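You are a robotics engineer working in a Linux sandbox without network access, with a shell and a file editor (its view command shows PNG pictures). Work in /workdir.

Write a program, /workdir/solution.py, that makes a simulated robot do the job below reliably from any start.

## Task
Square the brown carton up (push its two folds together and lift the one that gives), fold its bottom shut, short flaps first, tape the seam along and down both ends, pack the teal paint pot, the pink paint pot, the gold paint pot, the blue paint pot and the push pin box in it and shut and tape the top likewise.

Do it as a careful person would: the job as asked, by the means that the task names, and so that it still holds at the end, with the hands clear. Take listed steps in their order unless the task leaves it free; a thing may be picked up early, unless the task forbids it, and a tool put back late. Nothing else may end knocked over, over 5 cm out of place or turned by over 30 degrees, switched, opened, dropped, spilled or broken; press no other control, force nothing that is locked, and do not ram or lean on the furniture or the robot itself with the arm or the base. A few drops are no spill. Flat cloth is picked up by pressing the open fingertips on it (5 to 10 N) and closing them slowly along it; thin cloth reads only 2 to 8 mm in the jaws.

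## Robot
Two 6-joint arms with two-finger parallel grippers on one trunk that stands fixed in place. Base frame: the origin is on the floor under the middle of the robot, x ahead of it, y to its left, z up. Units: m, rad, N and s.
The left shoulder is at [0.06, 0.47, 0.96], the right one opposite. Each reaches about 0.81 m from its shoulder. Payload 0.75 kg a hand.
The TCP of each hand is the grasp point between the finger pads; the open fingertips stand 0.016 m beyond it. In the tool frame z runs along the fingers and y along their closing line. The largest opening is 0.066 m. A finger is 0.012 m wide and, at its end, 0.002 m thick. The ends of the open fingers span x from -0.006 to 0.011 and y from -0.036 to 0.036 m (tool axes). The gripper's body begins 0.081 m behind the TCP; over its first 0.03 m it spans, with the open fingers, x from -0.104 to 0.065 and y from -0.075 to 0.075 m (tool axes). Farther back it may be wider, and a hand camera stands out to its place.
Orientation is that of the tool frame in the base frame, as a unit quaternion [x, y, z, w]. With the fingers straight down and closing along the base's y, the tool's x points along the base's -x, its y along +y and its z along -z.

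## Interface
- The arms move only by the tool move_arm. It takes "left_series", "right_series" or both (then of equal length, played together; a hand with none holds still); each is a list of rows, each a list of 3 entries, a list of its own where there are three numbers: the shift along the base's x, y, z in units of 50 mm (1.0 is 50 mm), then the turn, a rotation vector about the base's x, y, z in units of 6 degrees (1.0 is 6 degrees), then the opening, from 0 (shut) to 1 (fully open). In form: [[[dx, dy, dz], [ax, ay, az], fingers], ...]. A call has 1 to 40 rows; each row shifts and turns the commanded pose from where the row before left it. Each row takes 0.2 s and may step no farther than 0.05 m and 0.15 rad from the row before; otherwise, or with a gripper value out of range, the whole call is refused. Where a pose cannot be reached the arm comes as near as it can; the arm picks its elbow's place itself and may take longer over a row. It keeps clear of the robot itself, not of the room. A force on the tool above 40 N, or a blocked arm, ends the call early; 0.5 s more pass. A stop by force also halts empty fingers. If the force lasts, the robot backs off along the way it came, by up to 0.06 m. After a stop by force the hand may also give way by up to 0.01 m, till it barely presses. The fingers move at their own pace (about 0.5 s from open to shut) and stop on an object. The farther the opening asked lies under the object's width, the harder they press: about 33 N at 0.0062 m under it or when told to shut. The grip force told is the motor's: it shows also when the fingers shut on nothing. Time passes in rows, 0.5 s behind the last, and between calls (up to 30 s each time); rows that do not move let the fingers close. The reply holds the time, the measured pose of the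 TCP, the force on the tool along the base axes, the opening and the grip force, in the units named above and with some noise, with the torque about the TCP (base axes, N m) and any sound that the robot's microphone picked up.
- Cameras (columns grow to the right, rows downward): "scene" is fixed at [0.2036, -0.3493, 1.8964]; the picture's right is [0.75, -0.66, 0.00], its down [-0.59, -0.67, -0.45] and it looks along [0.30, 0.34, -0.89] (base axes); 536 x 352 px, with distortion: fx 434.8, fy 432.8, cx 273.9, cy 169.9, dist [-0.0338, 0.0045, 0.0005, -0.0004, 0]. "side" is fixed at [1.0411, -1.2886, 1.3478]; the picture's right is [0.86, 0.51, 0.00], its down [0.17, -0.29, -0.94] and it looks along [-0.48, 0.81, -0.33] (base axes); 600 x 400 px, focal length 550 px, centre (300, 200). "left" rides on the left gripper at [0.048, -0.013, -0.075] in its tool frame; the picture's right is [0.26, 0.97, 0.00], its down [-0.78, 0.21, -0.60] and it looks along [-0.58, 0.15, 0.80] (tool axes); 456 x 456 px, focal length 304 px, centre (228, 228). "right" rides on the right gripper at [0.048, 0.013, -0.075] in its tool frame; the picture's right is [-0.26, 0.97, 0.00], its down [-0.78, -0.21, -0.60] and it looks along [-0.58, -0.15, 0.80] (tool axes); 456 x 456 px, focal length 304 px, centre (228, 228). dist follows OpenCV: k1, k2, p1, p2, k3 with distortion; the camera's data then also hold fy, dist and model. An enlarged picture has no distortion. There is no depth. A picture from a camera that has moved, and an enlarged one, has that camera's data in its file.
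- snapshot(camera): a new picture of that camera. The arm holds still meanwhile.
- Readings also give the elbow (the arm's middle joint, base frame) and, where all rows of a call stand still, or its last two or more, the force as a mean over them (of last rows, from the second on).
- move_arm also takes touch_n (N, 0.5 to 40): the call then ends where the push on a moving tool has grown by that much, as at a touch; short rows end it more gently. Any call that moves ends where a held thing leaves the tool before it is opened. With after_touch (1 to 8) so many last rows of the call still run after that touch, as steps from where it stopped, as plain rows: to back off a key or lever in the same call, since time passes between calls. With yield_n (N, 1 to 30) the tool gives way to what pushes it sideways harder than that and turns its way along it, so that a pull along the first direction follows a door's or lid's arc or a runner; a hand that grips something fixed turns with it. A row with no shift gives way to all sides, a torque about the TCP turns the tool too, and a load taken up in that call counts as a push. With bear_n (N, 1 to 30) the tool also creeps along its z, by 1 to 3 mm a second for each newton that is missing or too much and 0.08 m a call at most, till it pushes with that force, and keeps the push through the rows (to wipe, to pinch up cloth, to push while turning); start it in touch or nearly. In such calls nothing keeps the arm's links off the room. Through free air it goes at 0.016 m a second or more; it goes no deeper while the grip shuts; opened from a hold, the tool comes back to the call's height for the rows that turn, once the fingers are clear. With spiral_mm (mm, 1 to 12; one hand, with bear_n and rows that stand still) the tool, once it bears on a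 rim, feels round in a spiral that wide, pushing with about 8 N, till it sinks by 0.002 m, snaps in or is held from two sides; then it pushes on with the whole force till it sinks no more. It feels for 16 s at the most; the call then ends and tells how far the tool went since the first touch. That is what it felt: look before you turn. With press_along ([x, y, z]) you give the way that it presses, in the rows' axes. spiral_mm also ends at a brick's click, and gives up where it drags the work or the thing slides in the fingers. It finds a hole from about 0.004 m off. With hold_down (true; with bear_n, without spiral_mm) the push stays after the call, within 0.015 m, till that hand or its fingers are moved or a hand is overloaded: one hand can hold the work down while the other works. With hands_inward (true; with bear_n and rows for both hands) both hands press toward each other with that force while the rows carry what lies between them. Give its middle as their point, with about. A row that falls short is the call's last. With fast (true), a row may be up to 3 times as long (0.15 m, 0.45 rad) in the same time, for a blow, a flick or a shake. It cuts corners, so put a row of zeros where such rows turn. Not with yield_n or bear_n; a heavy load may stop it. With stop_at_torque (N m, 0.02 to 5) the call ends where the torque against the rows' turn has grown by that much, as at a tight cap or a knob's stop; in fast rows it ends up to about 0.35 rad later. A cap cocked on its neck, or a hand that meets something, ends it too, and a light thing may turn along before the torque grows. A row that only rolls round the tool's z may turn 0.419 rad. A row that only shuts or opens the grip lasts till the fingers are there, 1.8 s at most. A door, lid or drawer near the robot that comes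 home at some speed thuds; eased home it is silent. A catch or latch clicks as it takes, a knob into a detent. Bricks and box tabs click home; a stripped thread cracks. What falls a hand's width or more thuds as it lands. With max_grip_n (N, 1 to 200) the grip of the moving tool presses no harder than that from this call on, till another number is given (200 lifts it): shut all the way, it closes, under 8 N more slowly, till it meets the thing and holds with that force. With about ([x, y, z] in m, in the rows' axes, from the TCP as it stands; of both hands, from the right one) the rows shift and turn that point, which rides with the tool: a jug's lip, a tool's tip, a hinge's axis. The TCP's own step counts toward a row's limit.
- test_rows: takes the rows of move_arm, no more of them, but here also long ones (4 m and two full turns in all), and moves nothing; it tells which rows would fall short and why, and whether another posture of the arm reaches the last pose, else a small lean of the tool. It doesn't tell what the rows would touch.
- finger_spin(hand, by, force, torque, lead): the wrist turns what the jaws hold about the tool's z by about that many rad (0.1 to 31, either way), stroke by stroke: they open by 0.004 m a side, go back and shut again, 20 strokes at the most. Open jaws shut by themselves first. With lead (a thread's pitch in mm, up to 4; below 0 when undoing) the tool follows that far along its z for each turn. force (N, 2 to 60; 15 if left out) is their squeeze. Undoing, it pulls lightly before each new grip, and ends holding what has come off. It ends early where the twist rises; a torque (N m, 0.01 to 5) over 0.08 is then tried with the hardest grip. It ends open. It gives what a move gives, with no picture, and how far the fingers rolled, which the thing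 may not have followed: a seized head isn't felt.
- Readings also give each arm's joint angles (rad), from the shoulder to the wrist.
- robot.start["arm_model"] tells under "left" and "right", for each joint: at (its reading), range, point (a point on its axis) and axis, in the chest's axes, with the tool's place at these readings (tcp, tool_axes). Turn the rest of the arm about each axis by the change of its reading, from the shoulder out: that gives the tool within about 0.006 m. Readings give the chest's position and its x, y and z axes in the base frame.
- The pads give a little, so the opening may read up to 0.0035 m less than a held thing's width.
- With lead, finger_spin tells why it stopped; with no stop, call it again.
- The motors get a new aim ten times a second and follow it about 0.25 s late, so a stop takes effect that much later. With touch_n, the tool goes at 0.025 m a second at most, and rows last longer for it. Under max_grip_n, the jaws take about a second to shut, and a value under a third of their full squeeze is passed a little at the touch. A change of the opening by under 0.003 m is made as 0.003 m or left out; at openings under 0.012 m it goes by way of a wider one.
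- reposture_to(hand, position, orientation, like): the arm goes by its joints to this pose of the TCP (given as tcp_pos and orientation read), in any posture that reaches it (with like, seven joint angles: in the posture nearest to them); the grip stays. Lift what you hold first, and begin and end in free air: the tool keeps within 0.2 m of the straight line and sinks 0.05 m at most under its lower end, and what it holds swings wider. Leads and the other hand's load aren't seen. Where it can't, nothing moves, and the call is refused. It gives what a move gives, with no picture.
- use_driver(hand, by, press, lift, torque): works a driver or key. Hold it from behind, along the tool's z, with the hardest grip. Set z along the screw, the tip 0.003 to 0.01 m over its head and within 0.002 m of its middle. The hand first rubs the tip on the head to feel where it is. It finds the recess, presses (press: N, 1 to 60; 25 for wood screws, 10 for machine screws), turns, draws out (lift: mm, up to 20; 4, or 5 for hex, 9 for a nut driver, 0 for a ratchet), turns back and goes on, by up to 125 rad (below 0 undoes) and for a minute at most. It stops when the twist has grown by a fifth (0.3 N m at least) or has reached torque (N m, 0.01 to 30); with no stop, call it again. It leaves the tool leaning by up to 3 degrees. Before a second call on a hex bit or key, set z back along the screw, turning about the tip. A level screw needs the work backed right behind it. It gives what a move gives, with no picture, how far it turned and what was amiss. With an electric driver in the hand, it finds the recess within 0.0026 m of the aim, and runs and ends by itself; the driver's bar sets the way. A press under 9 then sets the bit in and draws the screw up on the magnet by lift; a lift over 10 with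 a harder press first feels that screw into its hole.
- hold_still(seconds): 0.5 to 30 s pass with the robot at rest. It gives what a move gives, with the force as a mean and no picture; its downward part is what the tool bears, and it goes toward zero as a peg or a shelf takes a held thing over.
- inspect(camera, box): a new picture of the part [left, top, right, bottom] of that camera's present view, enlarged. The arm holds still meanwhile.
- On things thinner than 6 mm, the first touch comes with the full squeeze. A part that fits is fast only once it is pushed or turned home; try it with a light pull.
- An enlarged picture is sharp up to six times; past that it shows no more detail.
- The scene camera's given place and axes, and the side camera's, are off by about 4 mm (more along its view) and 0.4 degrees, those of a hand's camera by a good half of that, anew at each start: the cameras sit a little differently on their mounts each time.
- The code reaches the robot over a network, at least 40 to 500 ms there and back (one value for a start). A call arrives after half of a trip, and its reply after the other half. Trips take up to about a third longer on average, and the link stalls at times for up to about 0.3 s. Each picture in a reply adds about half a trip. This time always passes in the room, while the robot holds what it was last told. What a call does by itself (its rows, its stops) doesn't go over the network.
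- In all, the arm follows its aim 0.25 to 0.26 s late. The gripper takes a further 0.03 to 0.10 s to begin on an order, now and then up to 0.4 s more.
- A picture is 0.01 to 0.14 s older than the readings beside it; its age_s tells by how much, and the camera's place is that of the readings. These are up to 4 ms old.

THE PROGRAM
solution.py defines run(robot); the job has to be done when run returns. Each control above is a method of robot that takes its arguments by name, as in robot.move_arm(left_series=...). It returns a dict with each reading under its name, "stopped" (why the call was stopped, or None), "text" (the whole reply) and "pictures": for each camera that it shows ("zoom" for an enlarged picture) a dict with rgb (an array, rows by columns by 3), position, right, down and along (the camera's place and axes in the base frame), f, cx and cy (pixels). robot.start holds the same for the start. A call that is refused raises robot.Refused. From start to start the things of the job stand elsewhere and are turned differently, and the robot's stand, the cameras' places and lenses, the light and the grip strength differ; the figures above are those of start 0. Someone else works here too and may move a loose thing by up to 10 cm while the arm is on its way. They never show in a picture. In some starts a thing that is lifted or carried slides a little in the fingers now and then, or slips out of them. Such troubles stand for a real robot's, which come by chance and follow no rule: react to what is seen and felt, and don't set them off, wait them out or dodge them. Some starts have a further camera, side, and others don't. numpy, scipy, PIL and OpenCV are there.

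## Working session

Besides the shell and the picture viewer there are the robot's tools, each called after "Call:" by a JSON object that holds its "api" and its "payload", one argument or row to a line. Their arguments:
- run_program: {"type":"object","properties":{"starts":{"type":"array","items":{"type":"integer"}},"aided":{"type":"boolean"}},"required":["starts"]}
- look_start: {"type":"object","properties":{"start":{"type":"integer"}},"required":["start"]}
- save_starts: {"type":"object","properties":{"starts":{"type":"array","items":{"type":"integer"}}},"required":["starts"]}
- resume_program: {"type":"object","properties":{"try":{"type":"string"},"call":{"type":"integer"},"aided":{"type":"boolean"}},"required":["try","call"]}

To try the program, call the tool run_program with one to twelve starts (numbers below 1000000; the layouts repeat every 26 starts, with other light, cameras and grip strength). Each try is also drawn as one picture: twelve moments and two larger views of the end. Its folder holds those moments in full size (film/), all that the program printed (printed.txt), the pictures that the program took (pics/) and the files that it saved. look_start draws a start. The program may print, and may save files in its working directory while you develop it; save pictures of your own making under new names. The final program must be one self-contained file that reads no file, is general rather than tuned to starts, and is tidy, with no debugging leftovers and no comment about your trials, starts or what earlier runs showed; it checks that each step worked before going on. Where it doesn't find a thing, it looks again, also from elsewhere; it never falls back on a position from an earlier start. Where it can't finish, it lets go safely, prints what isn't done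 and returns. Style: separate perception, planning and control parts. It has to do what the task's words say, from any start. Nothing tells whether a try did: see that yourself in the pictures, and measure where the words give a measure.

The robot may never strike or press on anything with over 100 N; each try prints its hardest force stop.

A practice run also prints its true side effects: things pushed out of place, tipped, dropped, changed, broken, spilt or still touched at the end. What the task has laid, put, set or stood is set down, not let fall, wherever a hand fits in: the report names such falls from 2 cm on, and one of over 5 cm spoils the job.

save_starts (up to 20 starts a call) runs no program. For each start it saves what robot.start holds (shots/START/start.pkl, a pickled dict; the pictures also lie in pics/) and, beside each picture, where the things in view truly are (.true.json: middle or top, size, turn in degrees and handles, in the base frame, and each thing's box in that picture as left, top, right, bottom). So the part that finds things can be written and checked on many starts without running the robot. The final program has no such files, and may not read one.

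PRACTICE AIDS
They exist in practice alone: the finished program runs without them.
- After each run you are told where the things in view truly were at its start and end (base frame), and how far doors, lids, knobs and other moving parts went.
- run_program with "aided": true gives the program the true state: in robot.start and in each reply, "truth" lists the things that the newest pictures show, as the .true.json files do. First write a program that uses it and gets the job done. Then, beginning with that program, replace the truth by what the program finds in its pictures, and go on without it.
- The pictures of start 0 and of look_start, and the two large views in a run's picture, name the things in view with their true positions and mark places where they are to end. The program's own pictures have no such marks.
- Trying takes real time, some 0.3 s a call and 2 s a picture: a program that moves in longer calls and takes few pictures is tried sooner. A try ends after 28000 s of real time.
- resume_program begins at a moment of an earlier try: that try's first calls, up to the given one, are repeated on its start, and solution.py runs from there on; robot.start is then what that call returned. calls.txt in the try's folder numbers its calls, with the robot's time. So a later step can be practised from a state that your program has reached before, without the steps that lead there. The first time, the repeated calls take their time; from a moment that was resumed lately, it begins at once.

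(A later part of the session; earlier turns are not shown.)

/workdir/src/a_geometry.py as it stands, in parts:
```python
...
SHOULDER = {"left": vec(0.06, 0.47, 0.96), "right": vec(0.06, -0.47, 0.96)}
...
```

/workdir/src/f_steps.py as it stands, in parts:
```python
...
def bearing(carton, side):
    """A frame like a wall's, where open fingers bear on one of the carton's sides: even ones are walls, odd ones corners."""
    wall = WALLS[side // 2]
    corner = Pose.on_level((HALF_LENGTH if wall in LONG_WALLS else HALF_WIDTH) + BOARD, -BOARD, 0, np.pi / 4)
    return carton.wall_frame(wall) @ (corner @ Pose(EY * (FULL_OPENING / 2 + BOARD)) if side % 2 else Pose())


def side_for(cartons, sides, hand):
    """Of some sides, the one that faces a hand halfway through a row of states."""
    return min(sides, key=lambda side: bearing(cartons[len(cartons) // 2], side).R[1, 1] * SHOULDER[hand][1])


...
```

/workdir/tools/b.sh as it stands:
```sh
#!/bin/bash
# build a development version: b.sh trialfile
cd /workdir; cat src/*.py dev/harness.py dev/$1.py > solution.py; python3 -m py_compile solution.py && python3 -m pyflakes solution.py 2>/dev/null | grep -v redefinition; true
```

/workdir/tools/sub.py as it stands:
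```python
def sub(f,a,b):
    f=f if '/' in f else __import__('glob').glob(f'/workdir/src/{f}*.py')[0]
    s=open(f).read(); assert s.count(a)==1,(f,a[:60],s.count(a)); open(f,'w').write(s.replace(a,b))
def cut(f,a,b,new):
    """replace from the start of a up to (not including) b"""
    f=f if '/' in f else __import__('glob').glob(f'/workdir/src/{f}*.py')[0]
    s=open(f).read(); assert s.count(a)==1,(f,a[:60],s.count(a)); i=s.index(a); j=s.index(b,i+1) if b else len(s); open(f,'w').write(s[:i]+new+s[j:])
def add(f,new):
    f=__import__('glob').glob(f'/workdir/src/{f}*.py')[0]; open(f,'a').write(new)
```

Call:
{"api": "resume_program", "payload": {
  "try": "157_start132",
  "call": 1048,
  "aided": true
}}

```text
start 132: the program ran to its end; ended at 2300 s after 271 calls; force stops 0; side effects: none; picture: runs/161_start132/film.png
truly, at the start (base frame, m): brown carton middle [0.451, 0.098, 0.742], turned -80.0 degrees; teal paint pot middle [0.704, 0.212, 0.76], turned -116.0 degrees; brown carton inside top [0.409, 0.091, 0.818], turned -80.0 degrees; pink paint pot middle [0.598, 0.367, 0.76], turned -60.0 degrees; gold paint pot middle [0.68, -0.13, 0.76], turned -95.0 degrees; blue paint pot middle [0.653, -0.289, 0.76], turned -70.0 degrees; push pin box middle [0.525, 0.275, 0.757], turned -87.0 degrees; brown carton left bottom flap middle [0.364, 0.113, 0.748], turned to 0.0 degrees (shut 90.0, open 0.0); brown carton left wall middle [0.445, 0.128, 0.748], turned to 2.0 degrees (shut 90.0, open 0.0); brown carton front bottom flap middle [0.366, 0.083, 0.742], turned to 0.0 degrees (shut 90.0, open 0.0); brown carton left top flap middle [0.526, 0.142, 0.748], turned to 0.0 degrees (shut 90.0, open 0.0); brown carton front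 top flap middle [0.536, 0.113, 0.742], turned to 0.0 degrees (shut 90.0, open 0.0); brown carton back bottom flap middle [0.392, -0.065, 0.751], turned to 0.0 degrees (shut 90.0, open 0.0); brown carton back wall middle [0.477, -0.05, 0.751], turned to 178.0 degrees (shut 90.0, open 0.0); brown carton back top flap middle [0.562, -0.034, 0.751], turned to 0.0 degrees (shut 90.0, open 0.0); red tape gun middle [0.566, -0.412, 0.769], turned 4.0 degrees
truly, at the end (base frame, m): brown carton middle [0.464, 0.013, 0.79], turned -31.0 degrees
truly, parts that move: brown carton left bottom flap turns from 90 (shut) to 0 (open) degrees: 0 at the start, 0 to 0 on the way, 0 at the end; brown carton left wall turns from 90 (shut) to 0 (open) degrees: 2 at the start, 2 to 88.2 on the way, 88.2 at the end; brown carton front bottom flap turns from 90 (shut) to 0 (open) degrees: 0 at the start, 0 to 90 on the way, 90 at the end; brown carton left top flap turns from 90 (shut) to 0 (open) degrees: 0 at the start, 0 to 90 on the way, 90 at the end; brown carton front top flap turns from 90 (shut) to 0 (open) degrees: 0 at the start, 0 to 90.3 on the way, 90.3 at the end; brown carton back bottom flap turns from 90 (shut) to 0 (open) degrees: 0 at the start, 0 to 90 on the way, 90 at the end; brown carton back wall turns from 90 (shut) to 0 (open) degrees: 178 at the start, 91.8 to 178 on the way, 91.8 at the end; brown carton back top flap turns from 90 (shut) to 0 (open) degrees: 0 at the start, 0 to 90.3 on the way, 89.8 at the end
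```

Call:
{"api": "resume_program", "payload": {
  "try": "157_start132",
  "call": 452,
  "aided": true
}}

```text
start 132: the program ran to its end; ended at 1317 s after 298 calls; force stops 0; side effects: none; picture: runs/162_start132/film.png
truly, at the start (base frame, m): brown carton middle [0.451, 0.098, 0.742], turned -80.0 degrees; teal paint pot middle [0.704, 0.212, 0.76], turned -116.0 degrees; brown carton inside top [0.409, 0.091, 0.818], turned -80.0 degrees; pink paint pot middle [0.598, 0.367, 0.76], turned -60.0 degrees; gold paint pot middle [0.68, -0.13, 0.76], turned -95.0 degrees; blue paint pot middle [0.653, -0.289, 0.76], turned -70.0 degrees; push pin box middle [0.525, 0.275, 0.757], turned -87.0 degrees; brown carton left bottom flap middle [0.364, 0.113, 0.748], turned to 0.0 degrees (shut 90.0, open 0.0); brown carton left wall middle [0.445, 0.128, 0.748], turned to 2.0 degrees (shut 90.0, open 0.0); brown carton front bottom flap middle [0.366, 0.083, 0.742], turned to 0.0 degrees (shut 90.0, open 0.0); brown carton left top flap middle [0.526, 0.142, 0.748], turned to 0.0 degrees (shut 90.0, open 0.0); brown carton front top flap middle [0.536, 0.113, 0.742], turned to 0.0 degrees (shut 90.0, open 0.0); brown carton back bottom flap middle [0.392, -0.065, 0.751], turned to 0.0 degrees (shut 90.0, open 0.0); brown carton back wall middle [0.477, -0.05, 0.751], turned to 178.0 degrees (shut 90.0, open 0.0); brown carton back top flap middle [0.562, -0.034, 0.751], turned to 0.0 degrees (shut 90.0, open 0.0); red tape gun middle [0.566, -0.412, 0.769], turned 4.0 degrees
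truly, at the end (base frame, m): brown carton middle [0.387, 0.082, 0.79], turned 1.0 degrees; teal paint pot middle [0.704, 0.212, 0.76], turned -116.0 degrees; brown carton inside top [0.389, 0.005, 0.748], turned 1.0 degrees; pink paint pot middle [0.598, 0.367, 0.76], turned -60.0 degrees; gold paint pot middle [0.68, -0.13, 0.76], turned -95.0 degrees; blue paint pot middle [0.653, -0.289, 0.76], turned -70.0 degrees; push pin box middle [0.502, 0.41, 0.757], turned -51.0 degrees; brown carton back wall middle [0.397, -0.072, 0.791], turned to 92.6 degrees (shut 90.0, open 0.0); brown carton front top flap middle [0.387, 0.082, 0.876], turned to -0.2 degrees (shut 90.0, open 0.0); brown carton back top flap middle [0.397, -0.071, 0.877], turned to 0.0 degrees (shut 90.0, open 0.0); brown carton front bottom flap middle [0.388, 0.043, 0.742], turned to 90.2 degrees (shut 90.0, open 0.0); brown carton back bottom flap middle [0.396, -0.034, 0.742], turned to 89.7 degrees (shut 90.0, open 0.0); brown carton left bottom flap middle [0.323, 0.005, 0.746], turned to 89.9 degrees (shut 90.0, open 0.0); brown carton right bottom flap middle [0.461, 0.005, 0.746], turned to 89.9 degrees (shut 90.0, open 0.0); brown carton left wall middle [0.285, 0.003, 0.79], turned to 87.4 degrees (shut 90.0, open 0.0); brown carton left top flap middle [0.284, 0.003, 0.873], turned to -0.8 degrees (shut 90.0, open 0.0)
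truly, parts that move: brown carton left bottom flap turns from 90 (shut) to 0 (open) degrees: 0 at the start, 0 to 90 on the way, 89.9 at the end; brown carton left wall turns from 90 (shut) to 0 (open) degrees: 2 at the start, 2 to 87.5 on the way, 87.4 at the end; brown carton front bottom flap turns from 90 (shut) to 0 (open) degrees: 0 at the start, 0 to 90.3 on the way, 90.2 at the end; brown carton left top flap turns from 90 (shut) to 0 (open) degrees: 0 at the start, -1 to 0 on the way, -0.8 at the end; brown carton front top flap turns from 90 (shut) to 0 (open) degrees: 0 at the start, -2.3 to 1.1 on the way, -0.2 at the end; brown carton back bottom flap turns from 90 (shut) to 0 (open) degrees: 0 at the start, 0 to 90.3 on the way, 89.7 at the end; brown carton back wall turns from 90 (shut) to 0 (open) degrees: 178 at the start, 92.5 to 178 on the way, 92.6 at the end; brown carton back top flap turns from 90 (shut) to 0 (open) degrees: 0 at the start, 0 to 1.5 on the way, 0 at the end
```

```bash
cd /workdir; for r in 161 162; do echo == $r; grep -v "  tape \|gun seen\|redness\|drive\|span" runs/${r}_start132/log.txt | sed -E 's/ [bflr][TBW]=-?[0-9]+//g' | cut -c1-200 | head -70; done
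```

```text
== 161
#1048 > clamp   | TRUE 
#1053    measure share 0.80 of 235 EST corner 88.5 front 395.5 -114.2 789.7 yaw 151.4 | TRUE front ([0.395, -0.117, 0.79], 151.0, 90)
#1064    measure share 0.62 of 216 EST corner 88.7 front 387.9 -88.8 789.7 yaw 160.6 | TRUE front ([0.418, -0.103, 0.79], 160.0, 90)
#1064    measure share 0.95 of 265 EST corner 88.7 front 419.1 -100.1 789.7 yaw 160.5 | TRUE front ([0.418, -0.103, 0.79], 160.0, 90)
#1064 > clamp   | TRUE
#1069    measure share 0.92 of 240 EST corner 88.8 front 418.8 -100.4 789.7 yaw 160.6 | TRUE front ([0.418, -0.103, 0.79], 160.0, 90)
#1084    measure share 0.64 of 254 EST corner 88.9 front 441.3 -82.7 789.7 yaw -154.7 | TRUE front ([0.476, -0.07, 0.79], -155.0, 90)
#1084    measure share 0.90 of 287 EST corner 89.3 front 474.1 -67.4 789.7 yaw -155.0 | TRUE front ([0.476, -0.07, 0.79], -155.0, 90)
#1084 > clamp   | TRUE
#1090    measure share 0.90 of 408 EST corner 88.8 front 475.1 -67.4 789.7 yaw -155.2 | TRUE front ([0.476, -0.07, 0.79], -155.0, 90)
#1105    measure share 0.73 of 390 EST corner 88.3 front 483.4 -42.5 789.7 yaw -112.3 | TRUE front ([0.485, -0.044, 0.79], -112.0, 90)
#1105 > take_stock  | TRUE
#1115 stock EST corner 88.3 front 483.3 -42.7 789.7 yaw -112.4 | TRUE  front ([0.485, -0.044, 0.79], -112.0, 90)
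#1115 TURNED EST corner 88.3 front 483.3 -42.7 789.7 yaw -112.4 | TRUE  front ([0.485, -0.044, 0.79], -112.0, 90)
#1116    measure share 0.74 of 105 EST tape gun 563.7 -416.7 769.0 yaw -10.1 TRUE ([0.565, -0.417, 0.769], -9.0, 0, True)
#1116 > clamp   | TRUE 
#1121    measure share 0.82 of 249 EST corner 87.5 front 484.6 -42.8 789.7 yaw -112.8 | TRUE front ([0.485, -0.044, 0.79], -112.0, 90)
#1136    measure share 0.28 of 288 EST corner 87.7 front 488.3 -24.0 789.7 yaw -67.2 | TRUE front ([0.458, -0.041, 0.79], -67.0, 90)
#1136    measure share 0.75 of 263 EST corner 87.1 front 455.6 -39.0 789.7 yaw -67.5 | TRUE front ([0.458, -0.041, 0.79], -67.0, 90)
#1136 > clamp   | TRUE
#1142    measure share 0.86 of 379 EST corner 88.0 front 456.5 -40.3 789.7 yaw -67.3 | TRUE front ([0.458, -0.041, 0.79], -67.0, 90)
#1156    measure share 0.88 of 390 EST corner 87.9 front 461.4 14.6 789.7 yaw -31.8 | TRUE front ([0.463, 0.015, 0.79], -31.0, 90)
#1156 > take_gun  | TRUE
#1158    measure share 0.83 of 106 EST tape gun 560.1 -416.6 769.0 yaw -10.0 TRUE ([0.565, -0.417, 0.769], -9.0, 0, True)
#1173 gun taken 19.0 | hold -59.7 -17.4 -21.8 rot 9.4 -40.9 -3.0 EST -54.8 -18.8 -20.3 rot 2.1 -41.4 -0.7
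#1173 > tape_stroke  | TRUE
#1182    measure share 0.83 of 189 EST corner 87.9 front 461.4 14.7 789.7 yaw -31.6 | TRUE front ([0.463, 0.015, 0.79], -31.0, 90)
#1190    measure share 0.72 of 144 EST corner 87.8 front 462.9 13.7 789.7 yaw -31.7 | TRUE front ([0.464, 0.014, 0.79], -31.0, 90)
#1195     heard: rip 
#1197     heard: rip, snap, rip 
#1199     heard: rip 
#1201     heard: rip 
#1219     heard: rip 
#1223     heard: rip 
#1231     heard: rip 
#1236    measure share 0.93 of 84 EST corner 87.9 front 463.0 12.7 789.7 yaw -31.8 | TRUE front ([0.464, 0.014, 0.79], -31.0, 90)
#1241     heard: rip 
#1243     heard: rip 
#1245     heard: rip 
#1247     heard: rip 
#1249     heard: rip 
#1251     heard: rip 
#1253     heard: rip 
#1255     heard: rip 
#1259     heard: rip 
#1261     heard: rip 
#1279     heard: rip 
#1289     heard: rip 
#1291     heard: rip 
#1294     heard: snap 
#1296 > put_back right | TRUE
#1308    measure share 0.26 of 84 EST tape gun 560.5 -414.5 769.0 yaw 3.8 TRUE ([0.562, -0.407, 0.769], 21.0, 0, True)
#1308    measure share 0.85 of 87 EST tape gun 556.8 -409.4 769.0 yaw 19.7 TRUE ([0.562, -0.407, 0.769], 21.0, 0, True)
#1311    measure share 0.93 of 80 EST corner 87.9 front 463.9 12.7 789.7 yaw -31.8 | TRUE  front ([0.464, 0.013, 0.79], -31.0, 90)
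#1315 tape_holds left (np.True_, np.True_)
#1319 tape_holds right (np.True_, np.True_)
#1319 TAPED EST corner 87.9 front 463.9 12.7 789.7 yaw -31.8 | TRUE  front ([0.464, 0.013, 0.79], -31.0, 90)
#1319 end, cpu 23.2 TRUE 
== 162
#452 > clamp   | TRUE 
#457    measure share 0.92 of 239 EST corner 87.6 front 398.5 -125.2 864.0 yaw -31.0 | TRUE front ([0.398, -0.125, 0.864], -31.0, 90)
#469    measure share 0.66 of 242 EST corner 87.9 front 384.8 -94.0 864.0 yaw -20.0 | TRUE front ([0.385, -0.092, 0.864], -20.0, 90)
#469    measure share 0.66 of 242 EST corner 87.9 front 384.9 -94.0 864.0 yaw -20.0 | TRUE front ([0.385, -0.092, 0.864], -20.0, 90)
#469 > clamp   | TRUE
#474    measure share 0.67 of 216 EST corner 87.5 front 387.3 -88.5 864.0 yaw -19.9 | TRUE front ([0.385, -0.092, 0.864], -20.0, 90)
#474    measure share 0.67 of 216 EST corner 87.5 front 387.4 -88.5 864.0 yaw -19.9 | TRUE front ([0.385, -0.092, 0.864], -20.0, 90)
#489    measure share 0.72 of 227 EST corner 87.3 front 440.6 -86.0 864.0 yaw 24.3 | TRUE front ([0.441, -0.089, 0.864], 25.0, 90)
#489 > clamp   | TRUE
#494    measure share 0.85 of 406 EST corner 87.9 front 441.9 -86.3 864.0 yaw 24.2 | TRUE front ([0.441, -0.089, 0.864], 25.0, 90)
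#509    measure share 0.78 of 387 EST corner 87.8 front 480.7 -40.9 864.0 yaw 70.0 | TRUE front ([0.481, -0.043, 0.864], 70.0, 90)
#509 > take_stock  | TRUE
#519 stock EST corner 87.5 front 480.2 -41.4 864.0 yaw 69.8 | TRUE  front ([0.481, -0.043, 0.864], 70.0, 90)
#519 TURNED EST corner 87.5 front 480.2 -41.4 864.0 yaw 69.8 | TRUE  front ([0.481, -0.043, 0.864], 70.0, 90)
#520    measure share 0.91 of 34 EST teal paint pot 703.5 210.3 740.0 yaw 0.0 TRUE ([0.704, 0.212, 0.76], -116.0, 0, True)
#520    measure share 0.82 of 34 EST pink paint pot 599.8 365.8 740.0 yaw 0.0 TRUE ([0.598, 0.367, 0.76], -60.0, 0, True)
#520    measure share 1.00 of 34 EST gold paint pot 678.5 -130.7 740.0 yaw 0.0 TRUE ([0.68, -0.13, 0.76], -95.0, 0, True)
#520    measure share 1.00 of 34 EST blue paint pot 650.5 -288.2 740.0 yaw 0.0 TRUE ([0.653, -0.289, 0.76], -70.0, 0, True)
#520    measure share 0.90 of 10 EST push pin box 504.6 407.7 740.0 yaw -52.1 TRUE ([0.502, 0.41, 0.757], -51.0, 0, True)
#520    measure share 0.90 of 10 EST push pin box 504.4 408.4 740.0 yaw -52.0 TRUE ([0.502, 0.41, 0.757], -51.0, 0, True)
#520    measure share 0.75 of 105 EST tape gun 567.7 -412.3 769.0 yaw -17.1 TRUE ([0.569, -0.413, 0.769], -16.0, 0, True)
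#520 > clamp   | TRUE 
#525    measure share 0.81 of 277 EST corner 88.1 front 479.2 -41.8 864.0 yaw 69.3 | TRUE front ([0.481, -0.043, 0.864], 70.0, 90)
#540    measure share 0.85 of 293 EST corner 88.3 front 494.0 -18.3 864.0 yaw 114.4 | TRUE front ([0.496, -0.018, 0.864], 116.0, 90)
#540 > clamp   | TRUE
#545    measure share 0.74 of 392 EST corner 87.5 front 494.1 -18.1 864.0 yaw 115.2 | TRUE front ([0.496, -0.018, 0.864], 116.0, 90)
#559    measure share 0.75 of 358 EST corner 87.6 front 463.7 12.0 864.0 yaw 148.9 | TRUE front ([0.464, 0.013, 0.864], 150.0, 90)
#559 > take_gun  | TRUE
#562    measure share 0.87 of 107 EST tape gun 564.0 -412.1 769.0 yaw -16.5 TRUE ([0.569, -0.413, 0.769], -16.0, 0, True)
#581 gun taken 19.0 | hold -58.8 -19.1 -21.5 rot 5.8 -41.6 -1.6 EST -55.0 -18.7 -20.5 rot 2.2 -41.4 -0.6
#581 > tape_stroke  | TRUE
#590    measure share 0.85 of 220 EST corner 87.6 front 463.2 12.3 864.0 yaw 149.6 | TRUE front ([0.464, 0.013, 0.864], 150.0, 90)
#598    measure share 0.75 of 168 EST corner 87.5 front 465.4 10.5 864.0 yaw 149.5 | TRUE front ([0.466, 0.011, 0.864], 150.0, 90)
#605     heard: rip 
#607     heard: rip 
#609     heard: rip 
#627     heard: rip 
#629     heard: rip 
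#633     heard: rip 
#646    measure share 0.89 of 121 EST corner 87.0 front 463.9 10.1 864.0 yaw 149.2 | TRUE front ([0.465, 0.009, 0.864], 150.0, 90)
#653     heard: rip 
#657     heard: rip 
#659     heard: rip 
#661     heard: rip 
#663     heard: rip 
#665     heard: rip 
#669     heard: rip 
#671     heard: rip 
#689     heard: rip 
#691     heard: rip 
#693     heard: rip 
#696     heard: snap 
#698 > put_back right | TRUE
#709    measure share 0.21 of 89 EST tape gun 560.4 -408.2 769.0 yaw 4.4 TRUE ([0.569, -0.414, 0.769], 18.0, 0, True)
#709    measure share 0.76 of 87 EST tape gun 563.9 -413.7 769.0 yaw 18.6 TRUE ([0.569, -0.414, 0.769], 18.0, 0, True)
#712    measure share 0.95 of 104 EST corner 87.0 front 465.7 8.6 864.0 yaw 149.4 | TRUE  front ([0.465, 0.009, 0.864], 150.0, 90)
#716 tape_holds left (np.True_, np.True_)
#720 tape_holds right (np.True_, np.True_)
#720 TAPED EST corner 87.0 front 465.7 8.6 864.0 yaw 149.4 | TRUE  front ([0.465, 0.009, 0.864], 150.0, 90)
#721    measure share 0.91 of 34 EST teal paint pot 703.6 210.2 740.0 yaw 0.0 TRUE ([0.704, 0.212, 0.76], -116.0, 0, True)
#721    measure share 0.85 of 34 EST pink paint pot 599.8 365.8 740.0 yaw 0.0 TRUE ([0.598, 0.367, 0.76], -60.0, 0, True)
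#721    measure share 1.00 of 34 EST gold paint pot 678.4 -130.6 740.0 yaw 0.0 TRUE ([0.68, -0.13, 0.76], -95.0, 0, True)
#721    measure share 1.00 of 34 EST blue paint pot 650.5 -288.0 740.0 yaw 0.0 TRUE ([0.653, -0.289, 0.76], -70.0, 0, True)
#721    measure share 0.90 of 10 EST push pin box 504.6 407.6 740.0 yaw -52.1 TRUE ([0.502, 0.41, 0.757], -51.0, 0, True)
#721    measure share 0.90 of 10 EST push pin box 504.2 408.5 740.0 yaw -52.0 TRUE ([0.502, 0.41, 0.757], -51.0, 0, True)
#721    measure share 0.72 of 106 EST tape gun 567.3 -412.9 769.0 yaw 16.9 TRUE ([0.569, -0.414, 0.769], 18.0, 0, False)
#721 > clamp   | TRUE 
#726    measure share 0.80 of 213 EST corner 86.7 front 466.8 8.2 864.0 yaw 149.4 | TRUE front ([0.465, 0.009, 0.864], 150.0, 90)
#750    measure share 0.89 of 314 EST corner 87.2 front 388.1 81.6 789.7 yaw 0.9 | TRUE front ([0.387, 0.082, 0.79], 1.0, 90)
#750 end, cpu 31.3 TRUE
```

View /workdir/runs/161_start132/film.png

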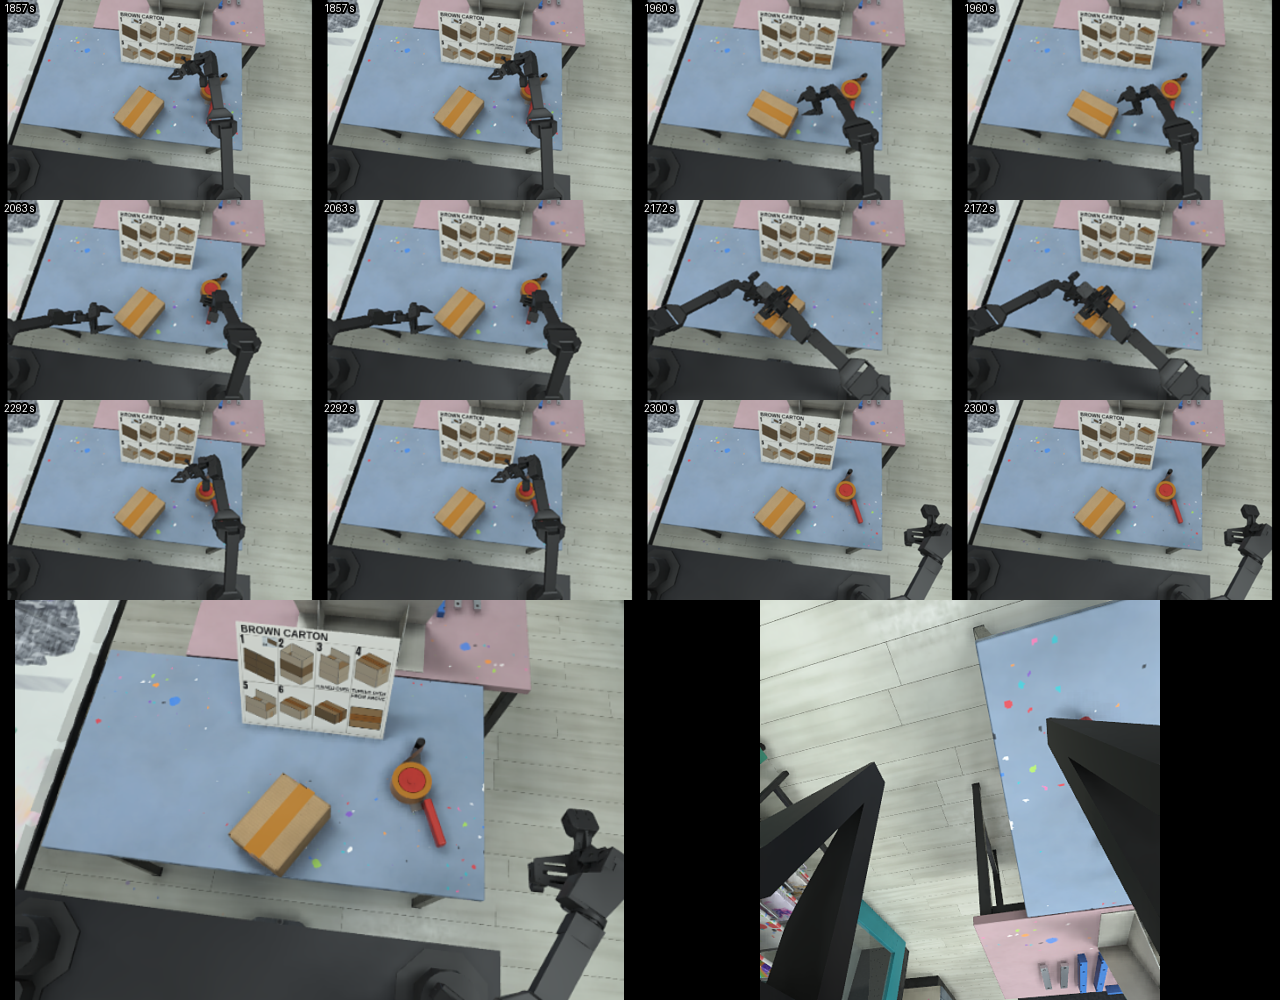

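```bash
cd /workdir; cat > /tmp/e4.py <<'EOF'
from sub import *
sub('f','''    """Of some sides, the one that faces a hand halfway through a row of states."""
    return min(sides, key=lambda side: bearing(cartons[len(cartons) // 2], side).R[1, 1] * SHOULDER[hand][1])
''','''    """Of some sides, the one that faces a hand best through a row of states."""
    return min(sides, key=lambda side: sum(bearing(carton, side).R[1, 1] for carton in cartons) * SHOULDER[hand][1])
''')
EOF
PYTHONPATH=$PYTHONPATH:tools python3 /tmp/e4.py; for d in runs/1[3-5]*; do f=$d/log.txt; [ -f $f ] && grep -H "FAILED" $f | cut -c1-90; done; echo; cat runs/1[3-5]*/log.txt runs/156*/printed.txt 2>/dev/null | grep -o "trouble with.*" | sed -E 's/(teal|pink|gold|blue) paint/X/g' | cut -c1-130 | sort | uniq -c | sort -rn | head -40; grep -l "cannot be moved" runs/*/log.txt; cat tools/s.sh
```

```text
runs/131_start12/log.txt:#131 FAILED squaring the carton up Traceback (most recent call la
runs/131_start31/log.txt:#205 FAILED folding the bottom shut Traceback (most recent call l
runs/131_start33/log.txt:#1290 FAILED taping the top Traceback (most recent call last):
runs/131_start6/log.txt:#210 FAILED folding the bottom shut Traceback (most recent call la
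runs/138_start52/log.txt:#266 FAILED folding the bottom shut Traceback (most recent call l
runs/138_start53/log.txt:#798 FAILED taping the bottom Traceback (most recent call last):
runs/138_start56/log.txt:#1026 FAILED taping the bottom Traceback (most recent call last):
runs/138_start57/log.txt:#1279 FAILED taping the top Traceback (most recent call last):
runs/138_start59/log.txt:#899 FAILED taping the bottom Traceback (most recent call last):
runs/138_start64/log.txt:#264 FAILED folding the bottom shut Traceback (most recent call l
runs/139_start52/log.txt:#259 FAILED folding the bottom shut Traceback (most recent call l
runs/140_start64/log.txt:#276 FAILED folding the bottom shut Traceback (most recent call l
runs/141_start57/log.txt:#853 FAILED taping the bottom Traceback (most recent call last):
runs/149_start79/log.txt:#879 FAILED packing Traceback (most recent call last):
runs/149_start84/log.txt:#891 FAILED taping the bottom Traceback (most recent call last):
runs/149_start92/log.txt:#592 FAILED taping the bottom Traceback (most recent call last):
runs/152_start105/log.txt:#610 FAILED packing Traceback (most recent call last):
runs/152_start115/log.txt:#1352 FAILED taping the top Traceback (most recent call last):
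runs/152_start116/log.txt:#180 FAILED squaring the carton up Traceback (most recent call l

     31 trouble with taping the seam: the tape does not lie all along the seam and down both ends
     18 trouble with moving the carton: left hand out of reach, approached as far as the arm can: row 1 (row 1: the arm can't take that po
     12 trouble with bending the carton square: the two hands have no ways to go together
      9 trouble with moving the carton: the carton is no longer between the hands
      8 trouble with moving the carton: the hands cannot get at the carton's walls
      8 trouble with folding the short flaps: moving the carton did not work
      6 trouble with taping the seam: the gun sticks
      6 trouble with moving the carton: the two hands have no ways to go together
      6 trouble with folding the short flaps: the flaps jam
      5 trouble with setting the push pin box aside: the push pin box is not in the left hand
      4 trouble with packing the push pin box: there is no room for the push pin box
      4 trouble with packing the X pot: the X pot cannot be moved
      4 trouble with packing the X pot: stopped in row 4 (right hand): the held thing left the tool; the commanded pose is now the measure
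      4 trouble with folding the short flaps: bending the carton square did not work
      3 trouble with taping the seam: the carton gives way under the roller
      3 trouble with taping the seam: moving the carton did not work
      3 trouble with packing the X pot: the X pot has been moved
      3 trouble with folding the long flaps: the two hands have no ways to go together
      2 trouble with taping the seam: the right arm cannot follow that way
      2 trouble with taping the seam: right hand out of reach, approached as far as the arm can: row 1 (row 1: the arm would meet the robo
      2 trouble with taping the seam: folding the short flaps did not work
      2 trouble with setting the X pot aside: the X pot is not in the left hand
      1 trouble with taping the seam: the tape gun is not in the right hand
      1 trouble with standing the carton up: the carton is not as it should be
      1 trouble with setting the X pot aside: the X pot is not in the right hand
      1 trouble with setting the X pot aside: the X pot has been moved
      1 trouble with packing the push pin box: the push pin box has been moved
      1 trouble with packing the X pot: stopped in row 1 (right hand): the held thing left the tool; the commanded pose is now the measure
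      1 trouble with folding the long flaps: the flaps jam
      1 trouble with folding the long flaps: stopped in row 6 (right hand): the force on the tool passed its limit at 40 N (the readings a
      1 trouble with bending the carton square: the carton is not as it should be
runs/072_start8/log.txt
runs/152_start105/log.txt
#!/bin/bash
# s.sh N : summary of the newest N runs
cd /workdir; for d in $(ls -d runs/* | tail -${1:-1}); do echo "=== $d: $(grep -h -E 'done:' $d/log.txt | tail -1 | cut -c1-60) $(grep -h 'end, cpu' $d/log.txt | cut -c1-22)"; grep -h -E "trouble|FAILED|Error|^Trouble|force|thud|tape_holds.*False|> search" $d/log.txt | cut -c1-${2:-170} | head -${3:-12}; done
```

```bash
cd /workdir; grep -v "  tape \|gun seen\|redness\|drive\|span\|heard: rip" runs/152_start105/log.txt | sed -E 's/ [bflr][TBW]=-?[0-9]+//g' | cut -c1-200 | tail -42; grep -h "has been moved" runs/*/log.txt runs/156*/printed.txt | wc -l; sed -n 195,255p src/a_geometry.py
```

```text
#541    measure share 1.00 of 36 EST pink paint pot 787.2 364.5 741.5 yaw 0.0 TRUE ([0.788, 0.359, 0.76], -103.0, 0, True)
#541 trouble with packing the pink paint pot: the pink paint pot has been moved
#541 > back_off  | TRUE
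#548 > take_stock  | TRUE 
#554 stock EST corner 89.7 front 395.3 -70.8 791.2 yaw 180.0 | TRUE  front ([0.393, -0.076, 0.79], 180.0, 90)
#554 > put_in pink paint pot | TRUE 
#554 > shift_item pink paint pot  | TRUE 
#555 trouble with packing the pink paint pot: the pink paint pot cannot be moved
#555 > back_off  | TRUE 
#562 > take_stock  | TRUE 
#568 stock EST corner 89.6 front 395.2 -70.1 791.2 yaw 179.8 | TRUE  front ([0.393, -0.076, 0.79], 180.0, 90)
#568 > put_in pink paint pot | TRUE 
#568 > shift_item pink paint pot  | TRUE 
#569 trouble with packing the pink paint pot: the pink paint pot cannot be moved
#569 > back_off  | TRUE 
#576 > take_stock  | TRUE 
#582 stock EST corner 89.5 front 395.2 -70.1 791.2 yaw 179.9 | TRUE  front ([0.393, -0.076, 0.79], 180.0, 90)
#582 > put_in pink paint pot | TRUE 
#582 > shift_item pink paint pot  | TRUE 
#583 trouble with packing the pink paint pot: the pink paint pot cannot be moved
#583 > back_off  | TRUE 
#590 > take_stock  | TRUE 
#596 stock EST corner 89.5 front 395.1 -70.1 791.2 yaw 179.8 | TRUE  front ([0.393, -0.076, 0.79], 180.0, 90)
#596 > put_in pink paint pot | TRUE 
#596 > shift_item pink paint pot  | TRUE 
#597 trouble with packing the pink paint pot: the pink paint pot cannot be moved
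#597 > back_off  | TRUE 
#604 > take_stock  | TRUE 
#610 stock EST corner 89.6 front 395.1 -70.1 791.2 yaw 179.9 | TRUE  front ([0.393, -0.076, 0.79], 180.0, 90)
#610 FAILED packing Traceback (most recent call last):
  File "solution.py", line 2754, in all_steps
    try: step()
         ~~~~^^
  File "solution.py", line 2330, in pack
    self.persist(f"packing the {name}", lambda: self.carton.holds(self.world[name]), put_in, 5)
    ~~~~~~~~~~~~^^^^^^^^^^^^^^^^^^^^^^^^^^^^^^^^^^^^^^^^^^^^^^^^^^^^^^^^^^^^^^^^^^^^^^^^^^^^^^^
  File "solution.py", line 1867, in persist
    raise Trouble(f"{what} did not work")
<run_path>.Trouble: packing the pink paint pot did not work

#610 > back_off  | TRUE 
#617 end, cpu 69.2 TRUE 
5
        radius = min(max(0.002, 0.001 + 0.21 * depth), 0.015)
        across = min(0.006 + 0.34 * depth, 0.030) - radius
        for side, x in itertools.product((-1, 1), (-across, 0, across)):
            balls.append((x + 0.002, side * (opening / 2 + radius * 0.8), FINGERTIP - depth, radius))
    return np.array(balls)


FINGER_BALLS = len(finger_balls(0))
PALM_BALLS = np.array(
    [(x, y, -0.093, 0.016) for x in (-0.022, 0.016) for y in np.linspace(-0.062, 0.062, 6)]
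    + [(0, 0, -0.128, 0.038), (0, 0, -0.165, 0.036), (0, 0, -0.2, 0.04), (0.048, 0, -0.087, 0.02)]
    + [(-0.088, y, z, 0.026) for y in (-0.007, 0.007) for z in (-0.114, -0.128)] + [(-0.05, 0, -0.14, 0.024)])
FOREARM_BALLS = np.array([(0, 0, 0.05 * (i + 1), r) for i, r in enumerate((0.05, 0.035, 0.035, 0.046, 0.048))])
UPPER_ARM_BALLS = np.array([(0, 0, z, 0.045) for z in (0.08, 0.15, 0.22, 0.29)] + [(0.06, 0, 0.3, 0.065)])
NO_LOAD = np.zeros((0, 4))


def joint_margin(q):
    """How far the joints keep inside their range, and from the stretched arm and the straight wrist."""
    return np.minimum(q - SAFE_LOW, SAFE_HIGH - q).min(-1)


def attainable(q):
    """Whether the joints get there if need be, without the margins that are kept in planning."""
    return bool(np.all((q > SAFE_LOW - (0.035, 0.035, 0.035, 0.035, 0.17, 0.035)) & (q < SAFE_HIGH + 0.03)))


class Linkage:
    """One arm's geometry. `error` holds how far its joints' zeros (6), its shoulder (3) and its camera (6) are off."""

    DOUBT = np.r_[0.012, 0.008, 0.008, 0.04, 0.025, 0.04, [0.004] * 3, [0.0025] * 3, [0.004] * 3]

    def __init__(self, hand, error=np.zeros(15)):
        self.zero, self.shoulder, self.camera_error = error[:6], SHOULDER[hand] + error[6:9], error[9:]

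    def chain(self, q):
        """For joint readings (..., 6): the orientation behind each joint, and the elbow, the wrist and the TCP."""
        q = q + self.zero
        frames = list(itertools.accumulate((turn_about(a, q[..., i]) for i, a in enumerate(JOINT_AXES)), np.matmul))
        elbow = self.shoulder + frames[1] @ UPPER_ARM
        wrist = elbow + frames[2][..., 2] * FOREARM
        return frames, elbow, wrist, wrist + frames[5][..., 2] * HAND_LENGTH

    def pose(self, q):
        frames, _, _, tcp = self.chain(q)
        return Pose(tcp, frames[5])

    def joints(self, poses):
        """Joint readings (n, 6) for poses, elbow up and wrist bent the usual way; NaN where out of reach."""
        R = np.array([pose.R for pose in poses])
        x, y, z = (np.array([pose.p for pose in poses]) - R[..., 2] * HAND_LENGTH - self.shoulder).T
        upper, crank = math.hypot(UPPER_ARM[0], UPPER_ARM[2]), math.atan2(UPPER_ARM[0], UPPER_ARM[2])
        cosine = (x * x + y * y + z * z - upper ** 2 - FOREARM ** 2) / (2 * upper * FOREARM)
        bend = np.arccos(np.where(np.abs(cosine) <= 1, cosine, np.nan))
        waist = np.arctan2(y, x)
        lift = np.arctan2(np.hypot(x, y), z) - np.arctan2(FOREARM * np.sin(bend), upper + FOREARM * cosine)
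        M = np.swapaxes(turn_about(2, waist) @ turn_about(1, lift + bend), -1, -2) @ R
        return wrap(np.column_stack([waist, lift - crank, bend + crank, np.arctan2(M[:, 1, 2], M[:, 0, 2]),
                                     np.arccos(np.clip(M[:, 2, 2], -1, 1)), np.arctan2(M[:, 2, 1], -M[:, 2, 0])]) - self.zero)

    def track(self, poses):
```

```bash
cd /workdir; tools/b.sh all; python3 tools/unused.py; cp -r src old/src_163
```

```text
never read: ['_', 'run']
lines 2704 >120: 94 >140: 0 max 135
```

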